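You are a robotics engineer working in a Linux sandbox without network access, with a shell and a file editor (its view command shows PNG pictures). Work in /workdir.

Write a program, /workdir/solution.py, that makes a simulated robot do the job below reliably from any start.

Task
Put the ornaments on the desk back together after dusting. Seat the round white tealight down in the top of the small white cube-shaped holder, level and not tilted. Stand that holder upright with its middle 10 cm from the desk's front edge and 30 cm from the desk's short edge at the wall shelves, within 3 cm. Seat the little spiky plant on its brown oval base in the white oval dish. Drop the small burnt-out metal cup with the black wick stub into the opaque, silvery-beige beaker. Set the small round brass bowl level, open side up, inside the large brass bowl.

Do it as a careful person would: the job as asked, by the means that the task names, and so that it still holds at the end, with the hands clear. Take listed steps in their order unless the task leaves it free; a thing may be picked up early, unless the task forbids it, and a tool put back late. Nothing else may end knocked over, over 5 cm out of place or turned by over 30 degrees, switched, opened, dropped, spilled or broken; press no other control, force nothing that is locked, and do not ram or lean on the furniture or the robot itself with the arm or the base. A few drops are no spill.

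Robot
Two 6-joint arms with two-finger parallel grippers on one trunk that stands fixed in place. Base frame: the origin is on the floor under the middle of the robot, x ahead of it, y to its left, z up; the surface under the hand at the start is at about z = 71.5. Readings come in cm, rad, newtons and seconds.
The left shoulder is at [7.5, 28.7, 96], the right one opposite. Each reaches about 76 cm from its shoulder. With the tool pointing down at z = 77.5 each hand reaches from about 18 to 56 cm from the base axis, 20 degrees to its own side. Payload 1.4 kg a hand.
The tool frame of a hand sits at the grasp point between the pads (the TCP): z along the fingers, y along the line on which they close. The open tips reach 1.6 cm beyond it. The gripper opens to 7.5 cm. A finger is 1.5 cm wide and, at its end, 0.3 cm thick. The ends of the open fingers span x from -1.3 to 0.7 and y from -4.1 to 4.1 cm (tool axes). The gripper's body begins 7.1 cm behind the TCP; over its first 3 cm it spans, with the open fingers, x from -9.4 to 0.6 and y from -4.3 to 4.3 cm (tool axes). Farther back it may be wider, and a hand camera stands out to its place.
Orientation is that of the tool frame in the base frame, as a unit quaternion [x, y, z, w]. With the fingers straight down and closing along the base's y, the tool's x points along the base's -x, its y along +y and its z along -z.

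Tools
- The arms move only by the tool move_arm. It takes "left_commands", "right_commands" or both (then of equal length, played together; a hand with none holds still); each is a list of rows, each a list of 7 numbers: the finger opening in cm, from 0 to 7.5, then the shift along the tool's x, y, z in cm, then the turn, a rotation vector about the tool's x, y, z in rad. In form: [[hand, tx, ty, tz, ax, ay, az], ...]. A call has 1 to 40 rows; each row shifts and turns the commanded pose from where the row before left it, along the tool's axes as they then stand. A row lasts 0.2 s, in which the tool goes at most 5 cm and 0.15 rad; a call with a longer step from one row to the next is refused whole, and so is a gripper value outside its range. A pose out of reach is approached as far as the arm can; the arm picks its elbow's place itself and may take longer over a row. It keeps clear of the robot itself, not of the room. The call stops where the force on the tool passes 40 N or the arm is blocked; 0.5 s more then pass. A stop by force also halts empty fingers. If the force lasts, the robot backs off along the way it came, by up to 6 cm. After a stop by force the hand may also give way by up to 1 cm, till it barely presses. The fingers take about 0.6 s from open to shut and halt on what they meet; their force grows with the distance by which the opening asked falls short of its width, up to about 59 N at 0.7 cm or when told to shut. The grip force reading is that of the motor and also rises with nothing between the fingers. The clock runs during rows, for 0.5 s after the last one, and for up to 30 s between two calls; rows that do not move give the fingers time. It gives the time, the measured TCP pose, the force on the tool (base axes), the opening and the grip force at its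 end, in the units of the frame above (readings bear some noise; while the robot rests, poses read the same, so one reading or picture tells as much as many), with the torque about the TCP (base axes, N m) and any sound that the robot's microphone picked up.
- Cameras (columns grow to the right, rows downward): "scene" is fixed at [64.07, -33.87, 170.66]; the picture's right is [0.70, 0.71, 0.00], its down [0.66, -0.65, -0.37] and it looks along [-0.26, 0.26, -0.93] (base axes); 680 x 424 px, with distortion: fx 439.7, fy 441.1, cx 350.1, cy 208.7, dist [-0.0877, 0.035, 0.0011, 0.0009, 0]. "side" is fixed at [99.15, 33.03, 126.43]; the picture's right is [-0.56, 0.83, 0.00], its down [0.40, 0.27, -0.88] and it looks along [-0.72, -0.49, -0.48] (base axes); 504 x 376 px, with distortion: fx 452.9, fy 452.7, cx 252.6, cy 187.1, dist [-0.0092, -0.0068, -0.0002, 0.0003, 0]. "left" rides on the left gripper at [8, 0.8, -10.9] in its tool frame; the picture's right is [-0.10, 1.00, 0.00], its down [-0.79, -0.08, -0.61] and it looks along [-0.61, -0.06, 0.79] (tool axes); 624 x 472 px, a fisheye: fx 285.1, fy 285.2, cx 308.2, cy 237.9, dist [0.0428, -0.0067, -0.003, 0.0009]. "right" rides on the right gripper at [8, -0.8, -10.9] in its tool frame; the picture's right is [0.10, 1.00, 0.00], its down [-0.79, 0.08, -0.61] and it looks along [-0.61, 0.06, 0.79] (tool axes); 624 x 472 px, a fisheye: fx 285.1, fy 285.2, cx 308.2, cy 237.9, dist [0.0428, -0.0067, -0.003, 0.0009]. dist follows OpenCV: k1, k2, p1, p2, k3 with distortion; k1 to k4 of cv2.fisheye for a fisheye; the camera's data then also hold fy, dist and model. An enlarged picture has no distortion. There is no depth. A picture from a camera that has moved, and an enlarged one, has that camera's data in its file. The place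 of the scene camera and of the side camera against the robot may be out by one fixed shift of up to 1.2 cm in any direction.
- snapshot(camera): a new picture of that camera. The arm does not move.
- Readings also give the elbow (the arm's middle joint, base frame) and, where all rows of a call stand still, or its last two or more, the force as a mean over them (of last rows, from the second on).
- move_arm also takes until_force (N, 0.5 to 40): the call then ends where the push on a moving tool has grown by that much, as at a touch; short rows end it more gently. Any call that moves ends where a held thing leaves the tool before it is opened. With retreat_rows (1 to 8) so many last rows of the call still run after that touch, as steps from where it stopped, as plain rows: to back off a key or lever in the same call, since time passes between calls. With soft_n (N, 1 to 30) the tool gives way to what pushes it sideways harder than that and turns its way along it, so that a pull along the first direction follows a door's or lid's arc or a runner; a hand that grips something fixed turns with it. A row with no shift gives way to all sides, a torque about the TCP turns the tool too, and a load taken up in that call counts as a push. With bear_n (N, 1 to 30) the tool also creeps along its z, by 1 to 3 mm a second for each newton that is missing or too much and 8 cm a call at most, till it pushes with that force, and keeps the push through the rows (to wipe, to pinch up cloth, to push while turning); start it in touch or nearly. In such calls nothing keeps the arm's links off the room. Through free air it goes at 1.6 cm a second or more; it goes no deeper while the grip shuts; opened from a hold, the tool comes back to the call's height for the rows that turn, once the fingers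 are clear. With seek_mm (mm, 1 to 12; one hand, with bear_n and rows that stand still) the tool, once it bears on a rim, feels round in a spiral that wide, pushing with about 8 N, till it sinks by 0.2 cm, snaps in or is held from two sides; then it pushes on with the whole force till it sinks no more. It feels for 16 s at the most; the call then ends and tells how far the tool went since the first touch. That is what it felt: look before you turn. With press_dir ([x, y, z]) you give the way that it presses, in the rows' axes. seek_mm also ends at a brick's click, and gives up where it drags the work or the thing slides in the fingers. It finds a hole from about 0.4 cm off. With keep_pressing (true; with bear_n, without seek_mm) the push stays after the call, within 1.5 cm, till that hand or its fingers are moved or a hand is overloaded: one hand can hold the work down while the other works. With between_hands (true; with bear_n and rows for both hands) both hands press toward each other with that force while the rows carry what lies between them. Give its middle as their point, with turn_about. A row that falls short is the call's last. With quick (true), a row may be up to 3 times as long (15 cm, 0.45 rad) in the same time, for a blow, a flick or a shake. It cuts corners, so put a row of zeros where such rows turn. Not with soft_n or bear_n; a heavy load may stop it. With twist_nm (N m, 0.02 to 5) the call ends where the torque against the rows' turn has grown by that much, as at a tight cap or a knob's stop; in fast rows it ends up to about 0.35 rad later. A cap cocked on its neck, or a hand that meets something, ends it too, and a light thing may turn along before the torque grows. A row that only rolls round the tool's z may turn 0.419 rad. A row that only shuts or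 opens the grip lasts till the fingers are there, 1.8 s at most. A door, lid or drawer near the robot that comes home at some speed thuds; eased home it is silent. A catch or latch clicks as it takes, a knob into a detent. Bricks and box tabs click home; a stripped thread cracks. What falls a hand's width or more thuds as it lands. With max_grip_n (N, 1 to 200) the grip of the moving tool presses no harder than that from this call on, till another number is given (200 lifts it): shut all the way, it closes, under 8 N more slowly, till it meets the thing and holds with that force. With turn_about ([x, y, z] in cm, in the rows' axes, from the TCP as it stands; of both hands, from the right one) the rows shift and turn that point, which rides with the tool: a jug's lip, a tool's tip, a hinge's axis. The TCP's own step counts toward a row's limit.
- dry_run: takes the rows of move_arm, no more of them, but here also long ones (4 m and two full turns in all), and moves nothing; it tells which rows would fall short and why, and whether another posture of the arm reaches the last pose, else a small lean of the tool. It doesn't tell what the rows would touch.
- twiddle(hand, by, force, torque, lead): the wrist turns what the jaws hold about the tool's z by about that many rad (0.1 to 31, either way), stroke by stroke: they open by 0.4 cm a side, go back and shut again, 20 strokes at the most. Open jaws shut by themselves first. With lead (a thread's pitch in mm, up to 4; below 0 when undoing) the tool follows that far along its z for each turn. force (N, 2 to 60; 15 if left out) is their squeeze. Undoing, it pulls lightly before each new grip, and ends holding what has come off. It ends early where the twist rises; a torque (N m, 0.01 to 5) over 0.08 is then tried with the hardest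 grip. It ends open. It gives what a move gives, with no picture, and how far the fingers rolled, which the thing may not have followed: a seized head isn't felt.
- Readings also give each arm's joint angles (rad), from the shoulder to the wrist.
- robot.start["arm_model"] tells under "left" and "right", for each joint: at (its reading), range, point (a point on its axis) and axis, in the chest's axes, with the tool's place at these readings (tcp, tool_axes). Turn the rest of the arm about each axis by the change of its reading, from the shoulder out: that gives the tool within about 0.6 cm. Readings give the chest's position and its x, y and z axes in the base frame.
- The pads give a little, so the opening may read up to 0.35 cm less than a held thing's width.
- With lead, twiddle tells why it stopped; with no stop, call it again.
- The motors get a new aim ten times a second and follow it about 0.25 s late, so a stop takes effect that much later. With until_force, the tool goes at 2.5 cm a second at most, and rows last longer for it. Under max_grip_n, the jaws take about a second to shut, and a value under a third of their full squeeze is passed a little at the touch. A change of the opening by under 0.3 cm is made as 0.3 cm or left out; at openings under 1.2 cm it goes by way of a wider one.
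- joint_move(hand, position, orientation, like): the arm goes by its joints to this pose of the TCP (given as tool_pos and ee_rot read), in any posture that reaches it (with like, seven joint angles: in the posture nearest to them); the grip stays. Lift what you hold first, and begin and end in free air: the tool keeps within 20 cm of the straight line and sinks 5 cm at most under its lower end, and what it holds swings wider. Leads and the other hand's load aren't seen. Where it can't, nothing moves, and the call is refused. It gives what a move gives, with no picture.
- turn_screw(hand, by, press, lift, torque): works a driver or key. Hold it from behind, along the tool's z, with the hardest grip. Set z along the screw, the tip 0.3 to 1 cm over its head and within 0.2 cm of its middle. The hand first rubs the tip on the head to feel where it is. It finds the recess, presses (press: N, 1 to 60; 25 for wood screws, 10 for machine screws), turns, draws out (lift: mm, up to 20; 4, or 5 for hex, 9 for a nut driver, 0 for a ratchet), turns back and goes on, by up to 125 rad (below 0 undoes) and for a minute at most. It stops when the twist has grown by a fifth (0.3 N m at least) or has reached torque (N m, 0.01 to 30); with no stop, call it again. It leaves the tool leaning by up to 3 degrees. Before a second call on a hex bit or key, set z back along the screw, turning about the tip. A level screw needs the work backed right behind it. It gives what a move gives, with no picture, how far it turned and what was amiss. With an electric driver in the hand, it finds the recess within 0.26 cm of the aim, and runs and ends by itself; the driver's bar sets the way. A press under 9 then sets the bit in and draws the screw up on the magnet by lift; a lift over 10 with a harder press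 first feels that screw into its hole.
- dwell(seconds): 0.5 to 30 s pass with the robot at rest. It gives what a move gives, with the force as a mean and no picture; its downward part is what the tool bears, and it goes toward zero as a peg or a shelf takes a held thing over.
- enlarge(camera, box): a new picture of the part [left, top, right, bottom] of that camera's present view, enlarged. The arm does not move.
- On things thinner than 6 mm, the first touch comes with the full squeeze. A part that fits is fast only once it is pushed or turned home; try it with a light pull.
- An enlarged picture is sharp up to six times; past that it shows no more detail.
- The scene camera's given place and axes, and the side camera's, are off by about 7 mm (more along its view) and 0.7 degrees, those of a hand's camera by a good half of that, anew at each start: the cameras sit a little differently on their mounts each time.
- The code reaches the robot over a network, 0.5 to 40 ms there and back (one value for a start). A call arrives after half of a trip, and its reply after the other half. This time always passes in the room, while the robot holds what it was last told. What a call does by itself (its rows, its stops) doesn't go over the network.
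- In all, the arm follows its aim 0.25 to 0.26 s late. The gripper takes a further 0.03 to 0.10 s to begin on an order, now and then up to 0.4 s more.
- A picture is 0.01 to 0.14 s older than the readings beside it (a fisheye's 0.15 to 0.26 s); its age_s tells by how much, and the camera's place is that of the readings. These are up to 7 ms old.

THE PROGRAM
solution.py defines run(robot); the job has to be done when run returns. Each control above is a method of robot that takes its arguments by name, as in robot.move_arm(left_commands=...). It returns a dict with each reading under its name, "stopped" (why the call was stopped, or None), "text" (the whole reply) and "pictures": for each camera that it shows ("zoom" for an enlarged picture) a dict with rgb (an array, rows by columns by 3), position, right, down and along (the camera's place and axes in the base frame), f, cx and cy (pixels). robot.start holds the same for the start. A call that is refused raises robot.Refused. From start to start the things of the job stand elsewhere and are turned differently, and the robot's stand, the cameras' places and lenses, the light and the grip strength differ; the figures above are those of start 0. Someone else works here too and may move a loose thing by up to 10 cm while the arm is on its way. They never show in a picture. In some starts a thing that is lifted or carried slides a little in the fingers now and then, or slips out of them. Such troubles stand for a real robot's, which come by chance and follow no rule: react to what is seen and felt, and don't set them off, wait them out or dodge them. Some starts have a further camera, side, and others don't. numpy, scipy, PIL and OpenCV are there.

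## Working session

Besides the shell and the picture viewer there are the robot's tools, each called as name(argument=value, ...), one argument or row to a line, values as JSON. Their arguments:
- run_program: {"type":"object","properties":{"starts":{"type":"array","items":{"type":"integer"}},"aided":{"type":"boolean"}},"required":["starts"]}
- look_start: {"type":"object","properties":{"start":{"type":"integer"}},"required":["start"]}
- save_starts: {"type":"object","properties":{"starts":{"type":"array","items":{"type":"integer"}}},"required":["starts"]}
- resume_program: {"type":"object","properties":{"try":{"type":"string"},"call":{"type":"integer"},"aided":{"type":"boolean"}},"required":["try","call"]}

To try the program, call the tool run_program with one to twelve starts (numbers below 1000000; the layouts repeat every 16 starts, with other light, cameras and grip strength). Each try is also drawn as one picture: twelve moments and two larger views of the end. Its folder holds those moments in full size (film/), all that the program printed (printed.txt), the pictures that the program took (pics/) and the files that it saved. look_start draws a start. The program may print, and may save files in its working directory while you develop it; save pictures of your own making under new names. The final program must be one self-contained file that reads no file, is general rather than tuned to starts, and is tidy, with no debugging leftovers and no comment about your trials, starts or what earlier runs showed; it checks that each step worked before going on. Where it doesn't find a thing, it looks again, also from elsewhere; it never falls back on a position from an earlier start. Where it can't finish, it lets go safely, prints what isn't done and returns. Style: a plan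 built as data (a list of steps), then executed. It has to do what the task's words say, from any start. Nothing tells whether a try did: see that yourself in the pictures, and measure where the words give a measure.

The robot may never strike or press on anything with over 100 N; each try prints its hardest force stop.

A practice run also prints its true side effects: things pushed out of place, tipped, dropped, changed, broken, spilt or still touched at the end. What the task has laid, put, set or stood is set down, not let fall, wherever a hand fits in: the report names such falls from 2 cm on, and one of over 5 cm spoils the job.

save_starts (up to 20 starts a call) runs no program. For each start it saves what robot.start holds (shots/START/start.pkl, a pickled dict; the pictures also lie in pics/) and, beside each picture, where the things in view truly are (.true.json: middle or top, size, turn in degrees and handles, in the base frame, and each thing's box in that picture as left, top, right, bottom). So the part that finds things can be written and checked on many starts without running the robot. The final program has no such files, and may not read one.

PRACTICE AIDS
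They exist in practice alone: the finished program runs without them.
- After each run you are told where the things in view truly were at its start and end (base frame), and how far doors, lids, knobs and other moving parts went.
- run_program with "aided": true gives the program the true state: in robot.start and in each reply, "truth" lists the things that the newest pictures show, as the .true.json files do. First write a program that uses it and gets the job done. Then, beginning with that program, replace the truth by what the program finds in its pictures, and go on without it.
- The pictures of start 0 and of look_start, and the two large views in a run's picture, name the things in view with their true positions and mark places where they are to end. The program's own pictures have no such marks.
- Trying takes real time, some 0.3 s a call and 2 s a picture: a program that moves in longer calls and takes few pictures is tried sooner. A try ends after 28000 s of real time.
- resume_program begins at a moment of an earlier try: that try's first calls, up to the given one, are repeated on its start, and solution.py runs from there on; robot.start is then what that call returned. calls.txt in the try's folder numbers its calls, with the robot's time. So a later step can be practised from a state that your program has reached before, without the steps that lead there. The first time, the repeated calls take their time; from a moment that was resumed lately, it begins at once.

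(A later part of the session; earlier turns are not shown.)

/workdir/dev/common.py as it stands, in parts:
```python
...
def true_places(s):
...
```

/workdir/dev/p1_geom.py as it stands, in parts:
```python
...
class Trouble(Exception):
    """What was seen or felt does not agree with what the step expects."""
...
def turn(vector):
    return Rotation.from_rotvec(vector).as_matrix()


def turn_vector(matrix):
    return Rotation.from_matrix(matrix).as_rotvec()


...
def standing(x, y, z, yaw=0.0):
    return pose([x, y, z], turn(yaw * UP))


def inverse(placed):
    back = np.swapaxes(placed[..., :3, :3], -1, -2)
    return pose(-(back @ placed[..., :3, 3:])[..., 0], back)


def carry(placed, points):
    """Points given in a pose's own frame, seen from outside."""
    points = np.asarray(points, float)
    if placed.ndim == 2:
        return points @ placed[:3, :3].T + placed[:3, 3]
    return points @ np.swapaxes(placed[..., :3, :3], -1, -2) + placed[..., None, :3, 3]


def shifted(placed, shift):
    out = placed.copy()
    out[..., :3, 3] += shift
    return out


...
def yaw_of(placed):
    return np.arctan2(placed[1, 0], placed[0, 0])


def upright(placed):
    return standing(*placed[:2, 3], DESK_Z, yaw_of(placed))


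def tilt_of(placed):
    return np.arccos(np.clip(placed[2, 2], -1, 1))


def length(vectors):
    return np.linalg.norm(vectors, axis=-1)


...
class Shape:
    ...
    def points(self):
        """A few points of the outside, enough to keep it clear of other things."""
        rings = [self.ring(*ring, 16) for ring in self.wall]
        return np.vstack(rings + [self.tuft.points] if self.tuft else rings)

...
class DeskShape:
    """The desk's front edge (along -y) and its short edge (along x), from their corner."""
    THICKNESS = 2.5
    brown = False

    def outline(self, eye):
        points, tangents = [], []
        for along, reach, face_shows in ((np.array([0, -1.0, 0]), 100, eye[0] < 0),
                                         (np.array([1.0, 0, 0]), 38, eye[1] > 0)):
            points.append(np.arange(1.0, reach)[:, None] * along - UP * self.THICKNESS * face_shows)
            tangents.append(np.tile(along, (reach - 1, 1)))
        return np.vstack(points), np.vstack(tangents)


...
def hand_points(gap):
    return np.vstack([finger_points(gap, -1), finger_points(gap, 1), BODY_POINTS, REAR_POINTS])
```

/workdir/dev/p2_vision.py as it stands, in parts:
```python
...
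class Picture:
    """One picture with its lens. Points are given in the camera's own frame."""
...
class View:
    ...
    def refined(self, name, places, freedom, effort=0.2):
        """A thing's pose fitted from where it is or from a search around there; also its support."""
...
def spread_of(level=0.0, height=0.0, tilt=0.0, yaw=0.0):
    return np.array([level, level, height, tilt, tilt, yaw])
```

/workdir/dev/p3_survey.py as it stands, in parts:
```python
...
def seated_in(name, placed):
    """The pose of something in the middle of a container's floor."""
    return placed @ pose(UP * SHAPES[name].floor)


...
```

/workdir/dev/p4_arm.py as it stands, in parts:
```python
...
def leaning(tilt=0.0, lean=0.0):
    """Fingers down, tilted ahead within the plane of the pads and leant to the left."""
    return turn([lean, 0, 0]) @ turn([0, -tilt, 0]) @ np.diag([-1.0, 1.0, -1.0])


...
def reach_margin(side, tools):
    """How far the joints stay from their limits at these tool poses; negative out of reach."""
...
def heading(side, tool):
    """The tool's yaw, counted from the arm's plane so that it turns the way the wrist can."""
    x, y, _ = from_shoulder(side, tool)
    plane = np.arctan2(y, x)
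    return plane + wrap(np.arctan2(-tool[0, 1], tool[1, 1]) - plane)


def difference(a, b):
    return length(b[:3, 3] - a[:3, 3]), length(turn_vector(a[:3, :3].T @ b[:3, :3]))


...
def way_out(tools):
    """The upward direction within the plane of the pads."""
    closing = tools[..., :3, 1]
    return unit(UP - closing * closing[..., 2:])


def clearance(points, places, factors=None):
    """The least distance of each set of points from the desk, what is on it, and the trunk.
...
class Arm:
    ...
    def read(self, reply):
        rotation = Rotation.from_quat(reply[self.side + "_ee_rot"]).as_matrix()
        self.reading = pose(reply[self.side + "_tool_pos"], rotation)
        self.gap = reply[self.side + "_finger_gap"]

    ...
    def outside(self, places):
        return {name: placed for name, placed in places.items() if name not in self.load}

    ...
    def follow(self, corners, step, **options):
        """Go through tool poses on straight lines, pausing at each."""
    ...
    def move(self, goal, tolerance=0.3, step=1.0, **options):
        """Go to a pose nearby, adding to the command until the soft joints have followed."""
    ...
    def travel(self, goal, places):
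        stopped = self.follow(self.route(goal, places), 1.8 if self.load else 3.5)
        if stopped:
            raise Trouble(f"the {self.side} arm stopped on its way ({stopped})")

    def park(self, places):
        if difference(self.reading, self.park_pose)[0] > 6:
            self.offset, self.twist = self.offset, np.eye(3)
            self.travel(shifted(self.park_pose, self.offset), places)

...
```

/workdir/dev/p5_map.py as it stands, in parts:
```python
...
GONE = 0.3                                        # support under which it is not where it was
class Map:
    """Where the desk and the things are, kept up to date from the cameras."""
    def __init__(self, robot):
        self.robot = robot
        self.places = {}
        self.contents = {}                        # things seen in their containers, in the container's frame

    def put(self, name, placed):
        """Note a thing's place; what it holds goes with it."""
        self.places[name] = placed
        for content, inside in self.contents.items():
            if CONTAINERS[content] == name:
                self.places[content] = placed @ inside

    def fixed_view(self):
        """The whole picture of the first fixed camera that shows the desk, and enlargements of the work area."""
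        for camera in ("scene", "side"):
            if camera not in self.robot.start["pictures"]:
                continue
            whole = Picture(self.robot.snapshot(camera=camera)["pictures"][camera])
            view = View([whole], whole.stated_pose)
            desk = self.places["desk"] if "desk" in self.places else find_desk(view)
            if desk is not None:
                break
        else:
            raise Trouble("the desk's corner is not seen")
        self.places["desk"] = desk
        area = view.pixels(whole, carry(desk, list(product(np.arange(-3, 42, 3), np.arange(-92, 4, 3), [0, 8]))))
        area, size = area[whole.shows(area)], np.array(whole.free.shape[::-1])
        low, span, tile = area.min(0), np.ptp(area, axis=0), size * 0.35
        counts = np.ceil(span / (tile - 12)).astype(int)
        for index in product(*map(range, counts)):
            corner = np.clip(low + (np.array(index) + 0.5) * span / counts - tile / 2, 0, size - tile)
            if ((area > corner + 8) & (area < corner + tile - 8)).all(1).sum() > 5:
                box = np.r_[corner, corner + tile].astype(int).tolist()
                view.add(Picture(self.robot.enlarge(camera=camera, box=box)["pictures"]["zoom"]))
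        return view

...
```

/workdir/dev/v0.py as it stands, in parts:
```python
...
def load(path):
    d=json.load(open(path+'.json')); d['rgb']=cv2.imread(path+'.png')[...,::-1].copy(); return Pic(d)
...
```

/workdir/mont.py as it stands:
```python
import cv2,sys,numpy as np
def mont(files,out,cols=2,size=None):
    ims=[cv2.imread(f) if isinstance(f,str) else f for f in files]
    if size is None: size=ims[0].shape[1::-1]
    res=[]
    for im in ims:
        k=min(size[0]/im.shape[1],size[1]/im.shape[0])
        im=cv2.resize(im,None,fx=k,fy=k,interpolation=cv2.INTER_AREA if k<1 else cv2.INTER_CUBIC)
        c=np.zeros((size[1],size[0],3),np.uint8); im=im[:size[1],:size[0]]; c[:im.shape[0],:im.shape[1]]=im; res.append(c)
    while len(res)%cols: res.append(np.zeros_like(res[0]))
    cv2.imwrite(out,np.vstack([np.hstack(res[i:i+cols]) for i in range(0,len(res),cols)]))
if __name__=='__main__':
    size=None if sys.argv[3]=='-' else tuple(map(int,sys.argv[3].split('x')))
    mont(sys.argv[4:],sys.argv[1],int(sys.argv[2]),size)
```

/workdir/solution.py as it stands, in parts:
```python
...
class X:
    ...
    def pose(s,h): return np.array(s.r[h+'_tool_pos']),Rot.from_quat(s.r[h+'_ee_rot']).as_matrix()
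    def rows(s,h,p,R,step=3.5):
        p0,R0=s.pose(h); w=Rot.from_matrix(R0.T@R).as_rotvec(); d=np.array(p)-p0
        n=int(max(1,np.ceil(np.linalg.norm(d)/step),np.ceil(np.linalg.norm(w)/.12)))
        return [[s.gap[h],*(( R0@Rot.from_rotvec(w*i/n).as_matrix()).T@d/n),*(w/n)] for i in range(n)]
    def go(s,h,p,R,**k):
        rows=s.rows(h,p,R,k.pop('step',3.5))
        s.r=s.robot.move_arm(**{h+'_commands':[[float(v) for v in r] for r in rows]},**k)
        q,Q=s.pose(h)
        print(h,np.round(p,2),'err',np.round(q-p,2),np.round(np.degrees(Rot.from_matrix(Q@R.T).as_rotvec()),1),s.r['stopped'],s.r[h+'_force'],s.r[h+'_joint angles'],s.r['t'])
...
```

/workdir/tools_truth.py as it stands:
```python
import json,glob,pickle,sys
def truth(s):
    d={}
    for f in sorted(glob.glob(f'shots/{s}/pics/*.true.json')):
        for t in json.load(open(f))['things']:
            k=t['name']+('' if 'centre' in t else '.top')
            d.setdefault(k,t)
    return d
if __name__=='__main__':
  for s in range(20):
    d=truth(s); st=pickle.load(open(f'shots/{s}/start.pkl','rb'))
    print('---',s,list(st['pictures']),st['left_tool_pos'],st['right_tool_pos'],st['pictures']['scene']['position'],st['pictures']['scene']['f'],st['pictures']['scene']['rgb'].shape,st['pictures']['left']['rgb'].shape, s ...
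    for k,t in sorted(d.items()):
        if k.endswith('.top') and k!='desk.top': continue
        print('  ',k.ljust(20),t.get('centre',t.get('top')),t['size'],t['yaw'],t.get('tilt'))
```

```bash
cd /workdir; python - <<'EOF'
p=open('/workdir/dev/p5_map.py').read()
p=p.replace('''        self.places = {}
        self.contents''','''        self.cameras = [camera for camera in ("scene", "side") if camera in robot.start["pictures"]]
        self.places = {}
        self.contents''').replace('''        for camera in ("scene", "side"):
            if camera not in self.robot.start["pictures"]:
                continue
''','''        for camera in self.cameras:
''').replace('''        self.places["desk"] = desk
        area''','''        self.places["desk"], self.cameras = desk, [camera]
        area''')
open('/workdir/dev/p5_map.py','w').write(p)
EOF
cat > dev/p6_job.py <<'EOF'
# ---------------------------------------------------------------- the plan

def grips(on_thing, on_pad, tilts, yaw=0.0, lean=0.0):
    """Tool poses in a thing's frame that bring a point between the pads onto a point of the thing."""
    return [pose(on_thing, turn(yaw * DEG * UP) @ leaning(tilt * DEG, lean * DEG)) @ pose(-np.array(on_pad))
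            for tilt in tilts]


@dataclass
class Step:
    """Take a thing and put it into a container, or on a spot of the desk."""
    text: str
    thing: str
    target: str
    grips: list
    width: float                                  # of the thing between the pads
    opening: float                                # of the fingers while they close in
    squeeze: float                                # in N
    aim: float                                    # how near the thing is brought to its seat
    limits: tuple                                 # done within this level distance, height and tilt
    spot: tuple = None                            # on the desk, from its corner
    narrow: bool = False                          # the fingers stay above the container's rim


PLAN = [
    Step("seat the tealight in its holder", "tealight", "holder",
         grips((0, 0, 0.85), (0.1, 0, 1.6), (0, 8, 16, 24, 32)),
         width=3.8, opening=5.8, squeeze=14, aim=0.1, limits=(0.6, 0.45, 8 * DEG), narrow=True),
    Step("stand the holder 10 cm from the front edge and 30 cm from the short edge", "holder", "desk",
         grips((0, 0, 5.0), (-0.6, 0, 0), (0, 10, 20, 30)),
         width=5.15, opening=7.2, squeeze=22, aim=0.3, limits=(2.0, 0.8, 6 * DEG), spot=(10, -30, 0)),
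    Step("seat the plant in the oval dish", "plant", "dish",
         grips((-0.1, 0, 4.4), (-0.1, 0, 0.4), (-15, -8, 0), yaw=180)
         + grips((-0.1, 0, 4.4), (-0.4, 0, 0.4), (30, 38)),
         width=5.7, opening=7.5, squeeze=28, aim=0.3, limits=(3.5, 1.2, 15 * DEG)),
    Step("drop the burnt-out cup into the beaker", "burnt-out cup", "beaker",
         grips((0, 0, 0.65), (0.1, 0, 1.6), (0, 8, 16, 24, 32)),
         width=3.75, opening=5.8, squeeze=7, aim=0.4, limits=(3.7, 5.0, np.pi), narrow=True),
    Step("set the small bowl in the large bowl", "small bowl", "large bowl",
         grips((0, -6.95, 4.2), (-0.3, 0, 0.9), (0, 12, 24), lean=22)
         + grips((0, 6.95, 4.2), (-0.3, 0, 0.9), (0, 12, 24), lean=-22),
         width=0.2, opening=3.0, squeeze=50, aim=0.25, limits=(1.6, 1.0, 5 * DEG)),
]
TRIES = 4


def anchor(step, places):
    """The middle of the place where a step's thing is to stand."""
    if step.target == "desk":
        return places["desk"] @ pose(step.spot)
    return seated_in(step.target, places[step.target])


def turns(angles):
    return pose(rotation=turn(np.outer(angles, UP)))


def seats(step):
    """Poses about the anchor in which the thing may be let go."""
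    if SHAPES[step.thing].symmetry == np.pi:
        return turns(np.array([0, 180, -8, 8, 172, 188]) * DEG)
    return turns(np.arange(0, 360, 7.5) * DEG)


def likenesses(name):
    """Turns that leave a thing as it is."""
    shape = SHAPES[name]
    return turns([0.0] if shape.tuft else np.arange(0, 2 * np.pi - 0.01, shape.symmetry or 7.5 * DEG))


def letting_go(step, places, seat, held):
    """The tool poses at which the thing is let go over these seats."""
    tools = anchor(step, places) @ seat @ inverse(held)
    if not step.narrow:
        return tools
    rim = places[step.target][2, 3] + SHAPES[step.target].height
    tips = carry(tools, hand_points(step.width))[..., 2].min(-1)
    return shifted(tools, np.maximum(rim + 0.12 - tips, 0)[..., None] * UP)


def misplacement(step, places):
    """How far a thing is from its seat: level distance, height and tilt."""
    off = inverse(anchor(step, places)) @ places[step.thing]
    return length(off[:2, 3]), abs(off[2, 3]), tilt_of(off)


# ---------------------------------------------------------------- doing it

class Job:
    def __init__(self, robot):
        self.arms = [Arm(robot, side) for side in SIDES]
        self.map = Map(robot)
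        self.failed = []                          # choices (step, arm, grip) that did not work

    @property
    def places(self):
        return self.map.places

    def survey(self):
        for arm in self.arms:
            arm.park(self.places)
        self.map.survey()

    def done(self, step):
        if step.thing not in self.places or step.target not in self.places:
            return False
        return all(np.less_equal(misplacement(step, self.places), step.limits))

    # ---- choosing

    def rate(self, arm, tools, points, places, close_to):
        """A score for each tool pose by its room and its reach; very low where either is lacking."""
        reach = np.minimum(*(reach_margin(arm.side, shifted(tools, lift * UP - arm.offset)) for lift in (0, 9)))
        scores, able = np.full(len(tools), -100.0), reach > 0.03
        if able.any():
            factors = {"desk": 6, **dict.fromkeys(close_to, 4)}
            room = np.min([clearance(carry(shifted(tools[able], way_out(tools[able]) * lift), points), places, factors)
                           for lift in (0, 2, 4.5)], 0)
            scores[able] = np.where(room > 0.3, 3 * np.tanh(room / 2) + 3 * np.tanh(reach[able] / 0.3), -50)
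        return scores

    def rate_seats(self, arm, step, held):
        """A score for each seat, for a thing held like this."""
        others = {name: placed for name, placed in self.places.items()
                  if name != step.thing and CONTAINERS.get(name) != step.thing}
        tools = letting_go(step, self.places, seats(step), held)
        if step.narrow:
            tools = shifted(tools, 0.6 * UP)
        scores = self.rate(arm, tools, hand_points(step.width + 1.0), others, [step.target] * (step.target != "desk"))
        del others[step.target]
        bodies = carry(anchor(step, self.places) @ seats(step), SHAPES[step.thing].points + 5e-1 * UP)
        return scores - 50 * (clearance(bodies, others) < 0.3) - 1e-3 * np.arange(len(scores))

    def choose_grip(self, step):
        """The arm and the tool pose on the thing that suit both the taking and the placing best."""
        best, found = -5.0, None
        others = {name: placed for name, placed in self.places.items() if CONTAINERS.get(name) != step.thing}
        for arm, (index, grip) in product(self.arms, enumerate(step.grips)):
            options = likenesses(step.thing) @ grip
            taking = self.rate(arm, self.places[step.thing] @ options, hand_points(step.opening), others, [step.thing])
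            if taking.max() < 0:
                continue
            both = taking.max(), self.rate_seats(arm, step, inverse(grip)).max()
            slant = np.arcsin(abs(grip[2, 0]))
            score = min(both) + 0.3 * sum(both) - 1.2 * slant - 0.7 * self.failed.count((step.text, arm.side, index))
            if score > best:
                best, found = score, (arm, index, options[taking.argmax()])
        if found is None:
            raise Trouble(f"no hand has room and reach for the {step.thing}")
        note("grip", found[0].side, found[1], best)  # DEV
        return found

    # ---- moving by sight

    def hover(self, arm, tool, least):
        """The lowest pose above a tool pose at which hand and load are well clear."""
        tools = shifted(np.tile(tool, (16, 1, 1)), np.outer(least + np.arange(16.0), UP))
        clear = clearance(carry(tools, arm.points()), arm.outside(self.places)) > (2.3 if arm.load else 4.0)
        return tools[clear.argmax() if clear.any() else 0]

    def look(self, arm, step, focus, enlarged=False):
        moved = self.map.look(arm, focus if focus != "desk" else None, enlarged)
        if arm.load:
            self.check_hold(arm, step)
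        return moved

    def check_hold(self, arm, step):
        if abs(arm.gap - step.width) > 0.8 or (step.width < 0.8 and self.map.load_support < GONE):
            for name in arm.load:
                self.map.contents.pop(name, None)
            arm.load = {}
            raise Trouble(f"the {step.thing} is not in the hand (opening {arm.gap:.1f} cm)")

    def close_in(self, arm, step, focus, goal, tolerance):
        """Move to goal(), which follows what is seen, until the hand is seen to be there."""
        enlarged = tolerance < 0.25 and focus != "desk" and SHAPES[focus].radius < 4
        for _ in range(5):
            guard = {"until_force": 12} if arm.tool[2, 3] - goal()[2, 3] > 0.8 else {}
            stopped = arm.move(goal(), 0.7 * tolerance, **guard)
            if self.look(arm, step, focus, enlarged):
                raise Trouble("something was moved while the hand closed in")
            distance, angle = difference(arm.tool, goal())
            note("close_in", stopped, goal()[:3, 3] - arm.tool[:3, 3], angle / DEG)  # DEV
            if distance < tolerance and angle < 3 * DEG:
                return
        if distance > 2 * tolerance or angle > 6 * DEG:
            raise Trouble(f"the hand stays {distance:.1f} cm and {angle / DEG:.0f} degrees from its aim")

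    # ---- taking and placing

    def take(self, step):
        """Pick the thing up; tells with which arm."""
        for _ in range(3):
            arm, index, grip = self.choose_grip(step)
            self.choice = (step.text, arm.side, index)

            def grasp(back=0.0):
                tool = self.places[step.thing] @ grip
                return shifted(tool, back * way_out(tool))

            for other in self.arms:
                if other is not arm:
                    other.park(self.places)
            arm.grip(WIDE_OPEN)
            arm.travel(self.hover(arm, grasp(4.5), 4), self.places)
            if not self.look(arm, step, step.thing):
                break
        else:
            raise Trouble("things keep being moved")
        arm.opening = step.opening
        self.close_in(arm, step, step.thing, lambda: grasp(4.5), 0.6)
        self.close_in(arm, step, step.thing, grasp, 0.2 if step.narrow else 0.3)
        arm.grip(0, max_grip_n=step.squeeze)
        note("closed", arm.gap)  # DEV
        self.look(arm, step, step.thing, step.narrow)
        riders = [name for name in self.map.contents if CONTAINERS[name] == step.thing]
        self.map.contents.pop(step.thing, None)
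        self.taken_from = upright(self.places[step.thing])
        arm.load = {name: inverse(arm.tool) @ self.places[name] for name in [step.thing] + riders}
        arm.follow([shifted(arm.tool, 3 * UP)], 0.6)
        self.look(arm, step, None)
        return arm

    def place(self, arm, step):
        """Carry the thing to its seat, lower it and let go."""
        for _ in range(3):
            scores = self.rate_seats(arm, step, arm.load[step.thing])
            if scores.max() < 0:
                raise Trouble(f"there is no room or reach to place the {step.thing}")
            seat = seats(step)[scores.argmax()]

            def goal(lift=0.0):
                return shifted(letting_go(step, self.places, seat, arm.load[step.thing]), lift * UP)

            arm.travel(self.hover(arm, goal(), 3), self.places)
            if not self.look(arm, step, step.target):
                break
        else:
            raise Trouble("things keep being moved")
        self.close_in(arm, step, step.target, lambda: goal(1.4), step.aim)
        if step.narrow:
            self.close_in(arm, step, step.target, goal, 1.5 * step.aim)
        else:
            self.set_down(arm, step, goal)
        self.let_go(arm, step)

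    def set_down(self, arm, step, goal):
        for _ in range(3):
            stopped = arm.follow([goal(-0.5)], 0.4, until_force=10)
            self.look(arm, step, step.target)
            note("set_down", stopped, goal()[:3, 3] - arm.tool[:3, 3])  # DEV
            if arm.tool[2, 3] - goal()[2, 3] < 0.35:
                return
        if arm.tool[2, 3] - goal()[2, 3] > 1.0:
            raise Trouble(f"the {step.thing} does not come down")

    def let_go(self, arm, step):
        arm.grip(min(WIDE_OPEN, step.width + 1.2))
        arm.load = {}
        self.back_off(arm)

    def back_off(self, arm):
        out = shifted(arm.tool, 3.5 * way_out(arm.tool))
        arm.follow([out, self.hover(arm, out, 2)], 1.0)

    def inspect(self, arm, step):
        """Measure from close by how the thing has come to rest."""
        arm.grip(WIDE_OPEN)
        if step.target != "desk":
            seat = anchor(step, self.places)
            self.places[step.thing][2, 3] = seat[2, 3]
            self.map.contents[step.thing] = inverse(self.places[step.target]) @ self.places[step.thing]
        self.look(arm, step, step.target, step.narrow)
        view = self.map.last_view
        freedom = spread_of(0.3, 0.3, 4 * DEG, 4 * DEG * bool(SHAPES[step.thing].symmetry))
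        placed, backed, shown = view.refined(step.thing, self.places, freedom, 0.5)
        note("inspect", backed, shown, misplacement(step, {**self.places, step.thing: placed}))  # DEV

    def do(self, step):
        missing = [name for name in (step.thing, step.target) if name not in self.places]
        if missing:
            raise Trouble(f"the {missing[0]} is not found")
        arm = self.take(step)
        self.place(arm, step)
        self.inspect(arm, step)


def run(robot):
    job = Job(robot)
    for step in PLAN:
        job.survey()
        try:
            job.do(step)
        except Trouble as trouble:
            print(step.thing, trouble)
            note("TROUBLE", trouble)  # DEV
            for arm in job.arms:
                if difference(arm.reading, arm.park_pose)[0] > 10:
                    job.let_go(arm, step)
    job.survey()
    print([job.done(step) for step in PLAN])
EOF
cat > dev/harness.py <<'EOF'


# ---- DEV harness
import pickle, time, traceback
np.set_printoptions(precision=2, suppress=True, linewidth=200)
_LOG = open("log.txt", "w"); _KEPT = []; _STATE = {"n": 0, "t": 0, "truth": None, "pic": 0}
def _fmt(v):
    if isinstance(v, np.ndarray) and v.shape == (4, 4): return f"{v[:3,3]} yaw {yaw_of(v)/DEG:.0f} tilt {tilt_of(v)/DEG:.1f}"
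    if isinstance(v, (float, np.floating)): return f"{v:.2f}"
    if isinstance(v, (list, tuple)): return "[" + " ".join(map(_fmt, v)) + "]"
    if isinstance(v, dict): return "{" + " ".join(f"{k}:{_fmt(x)}" for k, x in v.items()) + "}"
    return str(v)
def note(*a): print(f"#{_STATE['n']} {_STATE['t']:.0f}s", *map(_fmt, a), file=_LOG, flush=True)
def keep(tag, view, places, arm=None):
    _KEPT.append(dict(tag=tag, n=_STATE["n"], camera=view.camera.copy(), places={k: v.copy() for k, v in places.items()}, truth=_STATE["truth"],
        pics=[p.data for p in view.pictures], arm=arm and dict(side=arm.side, gap=arm.gap, tool=arm.tool, reading=arm.reading, mount=arm.mount, load=dict(arm.load))))
    if arm: note("drift", arm.offset, turn_vector(arm.twist) / DEG, "tool", arm.tool[:3, 3])
_init = Picture.__init__
def _init2(self, data):
    _init(self, data); self.data = {k: v for k, v in data.items() if k != "rgb"}
Picture.__init__ = _init2
class _Spy:
    def __init__(s, robot): s._r = robot; s.start = robot.start; s.Refused = robot.Refused
    def __getattr__(s, name):
        def call(**k):
            r = getattr(s._r, name)(**k); _STATE["n"] += 1; _STATE["t"] = r.get("t", _STATE["t"])
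            for p in r.get("pictures", {}).values(): p["call"] = _STATE["n"]; _STATE["pic"] += 1; p["index"] = _STATE["pic"]
            if name == "snapshot" and r.get("truth"): _STATE["truth"] = r["truth"]
            if name == "move_arm":
                h = "left" if "left_commands" in k else "right"; rows = np.array(k[h + "_commands"])
                print(f"   m{_STATE['n']} {h[0]} n={len(rows)} g={rows[0,0]:.1f} d={rows[:,1:4].sum(0)} pos={r[h+'_tool_pos']} F={r[h+'_force']} gap={r[h+'_finger_gap']} gf={r[h+'_finger_force']}",
                      r["stopped"] or "", [x for x in r if "sound" in x and r[x]] and str([r[x] for x in r if "sound" in x]) or "", file=_LOG, flush=True)
            return r
        return call
_run = run
def run(robot):
    t0 = time.time()
    try: _run(_Spy(robot))
    except Exception: note(traceback.format_exc()); print(traceback.format_exc()[-400:])
    finally:
        pickle.dump(_KEPT, open("kept.pkl", "wb")); note("real", time.time() - t0, "cpu", time.process_time())
EOF
cat > build.py <<'EOF'
import glob,sys
src="\n\n".join(open(f).read().rstrip("\n")+"\n" for f in sorted(glob.glob('/workdir/dev/p[0-9]_*.py')))
if sys.argv[1:]==['final']:
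    src="".join(l for l in src.splitlines(True) if "# DEV" not in l).rstrip("\n")+"\n"
else: src+=open('/workdir/dev/harness.py').read()
compile(src,'solution.py','exec'); open('/workdir/solution.py','w').write(src); print(len(src.splitlines()),'lines')
EOF
cat >> dev/common.py <<'EOF'
def note(*a): pass
def keep(*a): pass
EOF
cat > dev/t11.py <<'EOF'
from common import *
class R: pass
for s in range(16):
    r=R(); r.start=pickle.load(open(f'shots/{s}/start.pkl','rb')); job=Job(r); job.map.places=true_places(s); out=[]; t=time.time()
    for step in PLAN:
        try:
            arm,i,g=job.choose_grip(step); tool=job.places[step.thing]@g; sc=job.rate_seats(arm,step,inverse(g)); seat=seats(step)[sc.argmax()]; t2=letting_go(step,job.places,seat,inverse(g))
            tk=job.rate(arm,tool[None],hand_points(step.opening),{n:p for n,p in job.places.items() if CONTAINERS.get(n)!=step.thing},[step.thing])[0]
            out.append(f"{arm.side[0]}{i} {tk:.1f}/{sc.max():.1f} y{heading(arm.side,tool)/DEG:.0f}>{heading(arm.side,t2)/DEG:.0f}")
        except Trouble as e: out.append('NONE'); seat=np.eye(4)
        job.map.put(step.thing,anchor(step,job.places)@seat)
        if step.target!='desk': job.map.contents[step.thing]=inverse(job.places[step.target])@job.places[step.thing]
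    print(s,' | '.join(o.ljust(22) for o in out),round(time.time()-t,1))
EOF
python dev/t11.py
```

```text
0 l4 3.7/5.6 y-78>-2     | l0 5.7/5.8 y43>-128    | l1 5.3/5.1 y16>90      | r3 5.5/5.8 y-40>22     | NONE                   0.5
1 NONE                   | l2 5.8/5.9 y-22>-23    | l1 5.2/4.3 y20>-117    | r4 5.3/5.4 y82>22      | NONE                   0.3
2 r1 4.9/5.3 y-49>103    | l3 5.8/5.9 y-2>7       | l3 5.1/5.4 y90>-80     | r4 5.2/4.9 y-33>29     | NONE                   0.5
3 r2 5.8/5.6 y82>30      | l3 5.8/5.8 y-7>37      | l1 3.9/5.4 y-26>90     | r4 5.1/5.6 y-41>40     | NONE                   0.6
4 l4 5.1/5.7 y-24>-63    | l3 5.6/5.9 y-3>15      | l3 5.1/5.6 y-17>82     | r4 5.3/5.4 y-10>33     | NONE                   0.5
5 l3 5.4/5.6 y-87>-61    | l3 5.7/5.9 y-16>30     | l1 4.5/5.5 y-75>-80    | r3 5.5/5.6 y-26>53     | NONE                   0.6
6 l0 5.5/5.4 y64>-147    | l0 5.7/5.8 y-117>-105  | l1 5.3/5.7 y76>87      | r4 4.8/5.9 y11>25      | NONE                   0.7
7 l4 3.9/5.6 y-68>-105   | l0 5.8/5.8 y38>-120    | l1 5.3/5.4 y28>90      | r3 5.5/5.2 y-33>29     | NONE                   0.4
8 l4 4.9/5.6 y21>-37     | l3 5.9/6.0 y-22>30     | l3 5.5/5.3 y-1>77      | r4 5.3/3.6 y91>33      | NONE                   0.4
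9 l3 5.5/5.6 y-60>-52    | l2 5.7/5.7 y-82>-7     | l3 4.5/5.4 y36>-82     | r4 5.2/5.6 y-44>24     | NONE                   0.6
10 r3 5.7/5.6 y54>-31     | l3 5.7/5.9 y-84>22     | l1 5.5/5.3 y70>-107    | r4 5.3/5.7 y-38>34     | NONE                   0.5
11 l3 5.5/5.6 y-84>-42    | l3 5.8/6.0 y-27>15     | l1 5.4/4.2 y65>98      | r4 5.3/5.7 y-26>31     | NONE                   0.6
12 l3 4.4/5.1 y-2>-52     | r3 5.8/5.8 y-37>30     | l3 5.7/5.5 y-78>-75    | r4 5.1/5.2 y-39>27     | NONE                   0.6
13 r4 5.8/5.6 y13>45      | l0 5.7/5.7 y-90>-120   | l1 4.8/4.2 y39>98      | l4 5.3/3.4 y-73>-31    | NONE                   0.6
14 r2 5.8/5.6 y62>69      | l2 5.2/5.9 y-28>22     | l1 5.3/5.5 y-45>-90    | r2 5.6/5.8 y114>32     | NONE                   0.7
15 l3 5.6/5.6 y-53>-38    | l3 5.9/6.0 y-68>7      | l4 5.7/4.5 y53>-79     | r4 4.9/4.9 y6>26       | NONE                   0.5
```

```bash
cd /workdir; python - <<'EOF'
p=open('/workdir/dev/p6_job.py').read()
p=p.replace('''        del others[step.target]
        bodies = carry(anchor(step, self.places) @ seats(step), SHAPES[step.thing].points + 5e-1 * UP)
        return scores - 50 * (clearance(bodies, others) < 0.3) - 1e-3 * np.arange(len(scores))
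''','''        if step.target == "desk":
            bodies = carry(anchor(step, self.places) @ seats(step), SHAPES[step.thing].points + UP)
            scores[clearance(bodies, others) < 0.3] = -50
        return scores - 1e-3 * np.arange(len(scores))
''').replace("reach[able] / 0.3","reach[able] / 0.17").replace("1.2 * slant","2.5 * slant")
open('/workdir/dev/p6_job.py','w').write(p)
EOF
python dev/t11.py; cat > dev/t12.py <<'EOF'
from common import *
class R: pass
r=R(); r.start=pickle.load(open(f'shots/1/start.pkl','rb')); job=Job(r); job.map.places=P=true_places(1); step=PLAN[0]
print({n:p[:2,3] for n,p in P.items()})
for arm in job.arms:
    for g in step.grips:
        T=P['tealight']@likenesses('tealight')@g; m=reach_margin(arm.side,T); m2=reach_margin(arm.side,shifted(T,9*UP)); k=np.minimum(m,m2).argmax()
        print(arm.side,m[k].round(2),m2[k].round(2),{n[:5]:clearance(carry(T[k],hand_points(5.8)),{n:P[n]},{'desk':6}).round(1) for n in P},job.rate_seats(arm,step,inverse(g)).max().round(1))
EOF
python dev/t12.py
```

```text
0 l4 4.2/5.7 y-85>-114   | l0 5.9/5.9 y43>-128    | l1 5.4/5.6 y16>90      | r0 5.9/5.2 y102>134    | r2 6.0/3.9 y-12>-68    0.4
1 NONE                   | l0 5.7/5.9 y-112>-135  | l1 5.4/5.0 y20>-117    | r4 5.3/5.8 y82>22      | r2 6.0/3.9 y15>-75     0.3
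2 r1 5.0/5.6 y-49>103    | l2 5.9/5.9 y-2>7       | l1 5.5/5.4 y-90>92     | r4 5.3/5.6 y-33>29     | r2 6.0/4.0 y6>-68      0.5
3 r0 5.9/5.6 y142>-60    | l2 5.7/5.9 y-7>45      | l1 4.1/5.7 y-26>90     | r3 5.5/5.4 y109>32     | r2 6.0/3.9 y21>-68     0.6
4 l3 5.2/5.7 y-9>-86     | l2 5.4/5.9 y-3>-0      | l3 5.7/5.8 y-17>82     | r4 5.3/5.8 y-10>33     | r2 6.0/3.9 y27>-62     0.4
5 l3 5.5/5.7 y-87>-99    | l2 5.4/6.0 y-16>30     | l1 4.6/5.8 y-75>-80    | r2 5.7/5.4 y109>38     | r2 6.0/4.0 y21>-68     0.5
6 l0 5.7/5.6 y64>-147    | l0 5.9/5.9 y-117>-105  | l1 5.5/5.8 y76>-93     | r0 4.8/5.6 y146>-73    | r2 6.0/4.0 y26>-68     0.7
7 l4 4.3/5.7 y-68>-105   | l0 5.9/5.9 y38>-128    | l1 5.5/5.7 y28>90      | r3 5.5/5.8 y-33>29     | r2 6.0/3.9 y10>-68     0.4
8 l3 5.1/5.7 y-69>-22    | l0 5.5/5.9 y68>-120    | l3 5.8/5.6 y-1>77      | r4 5.3/4.0 y91>33      | r5 6.0/4.0 y3>90       0.4
9 l0 5.5/5.4 y-22>53     | r0 5.9/5.4 y98>-60     | l1 4.6/5.6 y-144>90    | r3 5.5/5.4 y106>24     | r2 6.0/3.9 y11>-68     0.6
10 r0 5.1/5.7 y159>-54    | l2 5.7/5.9 y-84>37     | l1 5.5/5.7 y70>-107    | r3 5.5/5.6 y-38>34     | r2 6.0/4.0 y3>-68      0.5
11 l0 5.6/5.5 y66>-147    | l3 5.8/6.0 y-27>22     | l1 5.5/4.9 y65>98      | r3 5.5/5.5 y-26>31     | r2 6.0/3.9 y15>-68     0.6
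12 r0 4.4/5.6 y-32>-60    | r2 5.7/5.8 y-37>15     | l3 5.8/5.8 y-78>-83    | r4 5.3/5.8 y-39>27     | r2 6.0/3.9 y15>-68     0.6
13 r0 5.6/5.0 y-47>-60    | l0 5.9/5.9 y-90>-120   | l1 5.1/4.9 y39>98      | l4 5.3/3.8 y-73>-31    | r2 6.0/3.9 y15>-68     0.6
14 l0 5.7/5.6 y32>-148    | r0 5.7/5.4 y152>165    | l1 5.4/5.8 y-45>-90    | r0 5.9/5.7 y114>-66    | r2 6.0/3.9 y16>-68     0.7
15 l0 5.3/5.5 y82>-143    | l2 5.7/5.9 y-68>7      | l4 5.8/5.2 y53>-79     | r4 4.9/5.6 y6>26       | r2 6.0/3.9 y15>-67     0.5
{'tealight': array([59.3, -3.3]), 'holder': array([37.7, -1.6]), 'plant': array([39. , 22.5]), 'burnt-out cup': array([ 42.6, -11.4]), 'beaker': array([ 55.7, -12.1]), 'small bowl': array([ 39.7, -27.5]), 'dish': array([54.8, 21.9]), 'large bowl': array([ 63., -29.]), 'desk': array([34., 35.])}
left -0.5 -0.5 {'teali': np.float64(1.0), 'holde': np.float64(5.1), 'plant': np.float64(5.1), 'burnt': np.float64(5.1), 'beake': np.float64(1.8), 'small': np.float64(5.1), 'dish': np.float64(5.1), 'large': np.float64(5.1), 'desk': np.float64(0.8)} 5.5
left -0.7 -0.71 {'teali': np.float64(1.0), 'holde': np.float64(4.6), 'plant': np.float64(4.6), 'burnt': np.float64(4.6), 'beake': np.float64(0.3), 'small': np.float64(4.6), 'dish': np.float64(4.6), 'large': np.float64(4.6), 'desk': np.float64(2.5)} 5.5
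left -0.5 -0.57 {'teali': np.float64(1.0), 'holde': np.float64(4.1), 'plant': np.float64(4.1), 'burnt': np.float64(4.1), 'beake': np.float64(0.1), 'small': np.float64(4.1), 'dish': np.float64(4.1), 'large': np.float64(4.1), 'desk': np.float64(0.1)} 5.6
left -0.26 -0.32 {'teali': np.float64(1.0), 'holde': np.float64(3.6), 'plant': np.float64(3.6), 'burnt': np.float64(3.6), 'beake': np.float64(0.1), 'small': np.float64(3.6), 'dish': np.float64(3.6), 'large': np.float64(3.6), 'desk': np.float64(0.7)} 5.6
left -0.02 -0.08 {'teali': np.float64(1.0), 'holde': np.float64(3.2), 'plant': np.float64(3.2), 'burnt': np.float64(3.2), 'beake': np.float64(0.4), 'small': np.float64(3.2), 'dish': np.float64(3.2), 'large': np.float64(3.2), 'desk': np.float64(1.1)} 5.7
right -0.27 -0.34 {'teali': np.float64(1.0), 'holde': np.float64(5.1), 'plant': np.float64(5.1), 'burnt': np.float64(5.1), 'beake': np.float64(0.4), 'small': np.float64(5.1), 'dish': np.float64(5.1), 'large': np.float64(5.1), 'desk': np.float64(3.5)} 5.6
right -0.43 -0.5 {'teali': np.float64(1.0), 'holde': np.float64(4.6), 'plant': np.float64(4.6), 'burnt': np.float64(4.6), 'beake': np.float64(0.3), 'small': np.float64(4.6), 'dish': np.float64(4.6), 'large': np.float64(4.6), 'desk': np.float64(2.5)} 5.6
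right -0.28 -0.35 {'teali': np.float64(1.0), 'holde': np.float64(4.1), 'plant': np.float64(4.1), 'burnt': np.float64(4.1), 'beake': np.float64(0.6), 'small': np.float64(4.1), 'dish': np.float64(4.1), 'large': np.float64(4.1), 'desk': np.float64(0.1)} 5.7
right -0.04 -0.11 {'teali': np.float64(1.0), 'holde': np.float64(3.6), 'plant': np.float64(3.6), 'burnt': np.float64(3.6), 'beake': np.float64(-0.2), 'small': np.float64(3.6), 'dish': np.float64(3.6), 'large': np.float64(3.6), 'desk': np.float64(0.7)} 5.7
right 0.19 0.13 {'teali': np.float64(1.0), 'holde': np.float64(3.2), 'plant': np.float64(3.2), 'burnt': np.float64(3.2), 'beake': np.float64(-0.3), 'small': np.float64(3.2), 'dish': np.float64(3.2), 'large': np.float64(3.2), 'desk': np.float64(1.3)} 5.7
```

```bash
cd /workdir; sed -i 's/(0, 8, 16, 24, 32))/(0, 8, 16, 24, 32, 40))/' dev/p6_job.py; cat > dev/t12.py <<'EOF'
from common import *
P={'large bowl':standing(50,-20,71.5)}; seat=seated_in('large bowl',P['large bowl'])
for lean in (10,15,22):
  for tip in (0.9,1.2):
    print(lean,tip,[[round(float(clearance(carry(seat@g,hand_points(gap)),P)),2) for gap in (.2,1.4)] for g in grips((0,-6.95,4.2),(-.3,0,tip),(0,12,24,32),lean=lean)])
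EOF
python dev/t12.py; python dev/t11.py | sed -n 2p; python build.py
```

```text
10 0.9 [[0.47, -0.08], [0.96, 0.46], [0.73, 0.14], [0.37, 0.0]]
10 1.2 [[0.49, 0.11], [1.09, 0.7], [0.72, 0.22], [0.55, -0.03]]
15 0.9 [[0.22, 0.09], [0.6, 0.12], [0.45, -0.1], [0.15, -0.0]]
15 1.2 [[0.21, 0.1], [0.72, 0.41], [0.4, -0.06], [0.28, 0.05]]
22 0.9 [[-0.12, 0.09], [0.16, 0.14], [0.07, 0.1], [0.01, 0.08]]
22 1.2 [[-0.09, 0.04], [0.21, 0.09], [-0.0, 0.03], [-0.07, 0.0]]
1 l5 3.2/5.7 y-33>-104   | l0 5.7/5.9 y-112>-135  | l1 5.4/5.0 y20>-117    | r4 5.3/5.8 y82>22      | r2 6.0/3.9 y15>-75     0.4
1460 lines
```

run_program(
  starts=[3],
  aided=true,
)

```text
start 3: the program ran to its end; ended at 22 s after 12 calls; force stops 0; side effects: none; picture: runs/006_start3/film.png
truly, at the start (base frame, cm): tealight middle [32.1, 4.7, 72.3], turned -150.0 degrees; tealight holder top [37.1, -4.9, 75.3], turned -97.0 degrees; tealight holder middle [37.1, -4.9, 74.5], turned -97.0 degrees; desk top [71.5, -35.0, 71.5], turned -90.0 degrees; air plant middle [36.8, 20.9, 77.2], turned 154.0 degrees; white dish top [50.0, 20.0, 72.1], turned -90.0 degrees; spent tealight middle [31.1, -11.4, 72.3], turned -161.0 degrees; candle glass middle [49.9, -3.0, 76.2], turned -80.0 degrees; small metal bowl middle [35.2, -23.5, 74.2], turned -84.0 degrees; metal bowl top [58.0, -24.0, 71.9], turned -90.0 degrees; oval dish middle [50.0, 20.0, 74.3], turned -90.0 degrees; massage ball middle [66.0, 7.0, 75.2], turned -90.0 degrees
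truly, at the end (base frame, cm): tealight middle [32.1, 4.7, 72.3], turned -150.0 degrees; tealight holder top [37.1, -4.9, 75.3], turned -97.0 degrees; tealight holder middle [37.1, -4.9, 74.5], turned -97.0 degrees; desk top [71.5, -35.0, 71.5], turned -90.0 degrees; air plant middle [36.8, 20.9, 77.2], turned 154.0 degrees; white dish top [50.0, 20.0, 72.1], turned -90.0 degrees; spent tealight middle [31.1, -11.4, 72.3], turned -161.0 degrees; candle glass middle [49.9, -3.0, 76.2], turned -80.0 degrees; small metal bowl middle [35.2, -23.5, 74.2], turned -84.0 degrees; metal bowl top [58.0, -24.0, 71.9], turned -90.0 degrees; oval dish middle [50.0, 20.0, 74.3], turned -90.0 degrees; massage ball middle [66.0, 7.0, 75.2], turned -90.0 degrees; massage ball middle [66.0, -1.0, 75.2], turned -90.0 degrees; ball tray middle [66.0, 3.0, 73.0], turned -90.0 degrees; large metal bowl middle [58.0, -24.0, 75.2], turned -90.0 degrees; dumbbell middle [69.0, 20.0, 74.1], turned 5.0 degrees
truly, parts that move: timer dial turns from 0 (shut) to 270 (open) degrees: 0 at the start, 0 to 0 on the way, 0 at the end
in locate_hand
    slack = {name: upright_freedom(name, 0.15) for name in names}
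                   ~~~~~~~~~~~~~~~^^^^^^^^^^^^
  File "solution.py", line 704, in upright_freedom
    return spread_of(level, yaw=level * 11 * DEG * bool(SHAPES[name].symmetry))
                                                        ^^^^^^^^^^^^^^^^^^^^^
AttributeError: 'DeskShape' object has no attribute 'symmetry'
```

```bash
cd /workdir; sed -i 's/(-0.3, 0, 0.9), (0, 12, 24), lean=\(-\?\)22/(-0.1, 0, 1.3), (8, 16), lean=\120/' dev/p6_job.py; grep -n "lean=" dev/p6_job.py; python - <<'EOF'
p=open('/workdir/dev/p1_geom.py').read()
p=p.replace('''    THICKNESS = 2.5
    brown = False
''','''    THICKNESS = 2.5
    brown, symmetry = False, 2 * np.pi
''')
open('/workdir/dev/p1_geom.py','w').write(p)
EOF
python build.py
```

```text
3:def grips(on_thing, on_pad, tilts, yaw=0.0, lean=0.0):
40:         grips((0, -6.95, 4.2), (-0.1, 0, 1.3), (8, 16), lean=20)
41:         + grips((0, 6.95, 4.2), (-0.1, 0, 1.3), (8, 16), lean=-20),
1460 lines
```

run_program(
  starts=[3],
  aided=true,
)

```text
start 3: the program ran to its end; ended at 281 s after 231 calls; force stops 0; side effects: none; picture: runs/007_start3/film.png
truly, at the start (base frame, cm): tealight middle [32.1, 4.7, 72.3], turned -150.0 degrees; tealight holder top [37.1, -4.9, 75.3], turned -97.0 degrees; tealight holder middle [37.1, -4.9, 74.5], turned -97.0 degrees; desk top [71.5, -35.0, 71.5], turned -90.0 degrees; air plant middle [36.8, 20.9, 77.2], turned 154.0 degrees; white dish top [50.0, 20.0, 72.1], turned -90.0 degrees; spent tealight middle [31.1, -11.4, 72.3], turned -161.0 degrees; candle glass middle [49.9, -3.0, 76.2], turned -80.0 degrees; small metal bowl middle [35.2, -23.5, 74.2], turned -84.0 degrees; metal bowl top [58.0, -24.0, 71.9], turned -90.0 degrees; oval dish middle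 [50.0, 20.0, 74.3], turned -90.0 degrees; massage ball middle [66.0, 7.0, 75.2], turned -90.0 degrees
truly, at the end (base frame, cm): tealight middle [38.9, 10.0, 76.1], turned -15.0 degrees; tealight holder top [38.8, 9.9, 75.3], turned -120.0 degrees; tealight holder middle [38.8, 9.9, 74.5], turned -120.0 degrees; desk top [71.5, -35.0, 71.5], turned -90.0 degrees; air plant middle [50.2, 20.5, 77.8], turned -88.0 degrees; spent tealight middle [49.7, -3.1, 73.1], turned 125.0 degrees; candle glass middle [49.9, -3.0, 76.2], turned -80.0 degrees; small metal bowl middle [58.3, -24.0, 74.6], turned -35.0 degrees; metal bowl top [58.0, -24.0, 71.9], turned -90.0 degrees; timer dial middle [40.4, -76.6, 75.9], turned to 0.0 degrees (shut 0.0, open 270.0)
truly, parts that move: timer dial turns from 0 (shut) to 270 (open) degrees: 0 at the start, 0 to 0 on the way, 0 at the end
[True, True, True, True, True]
```

View /workdir/runs/007_start3/film.png

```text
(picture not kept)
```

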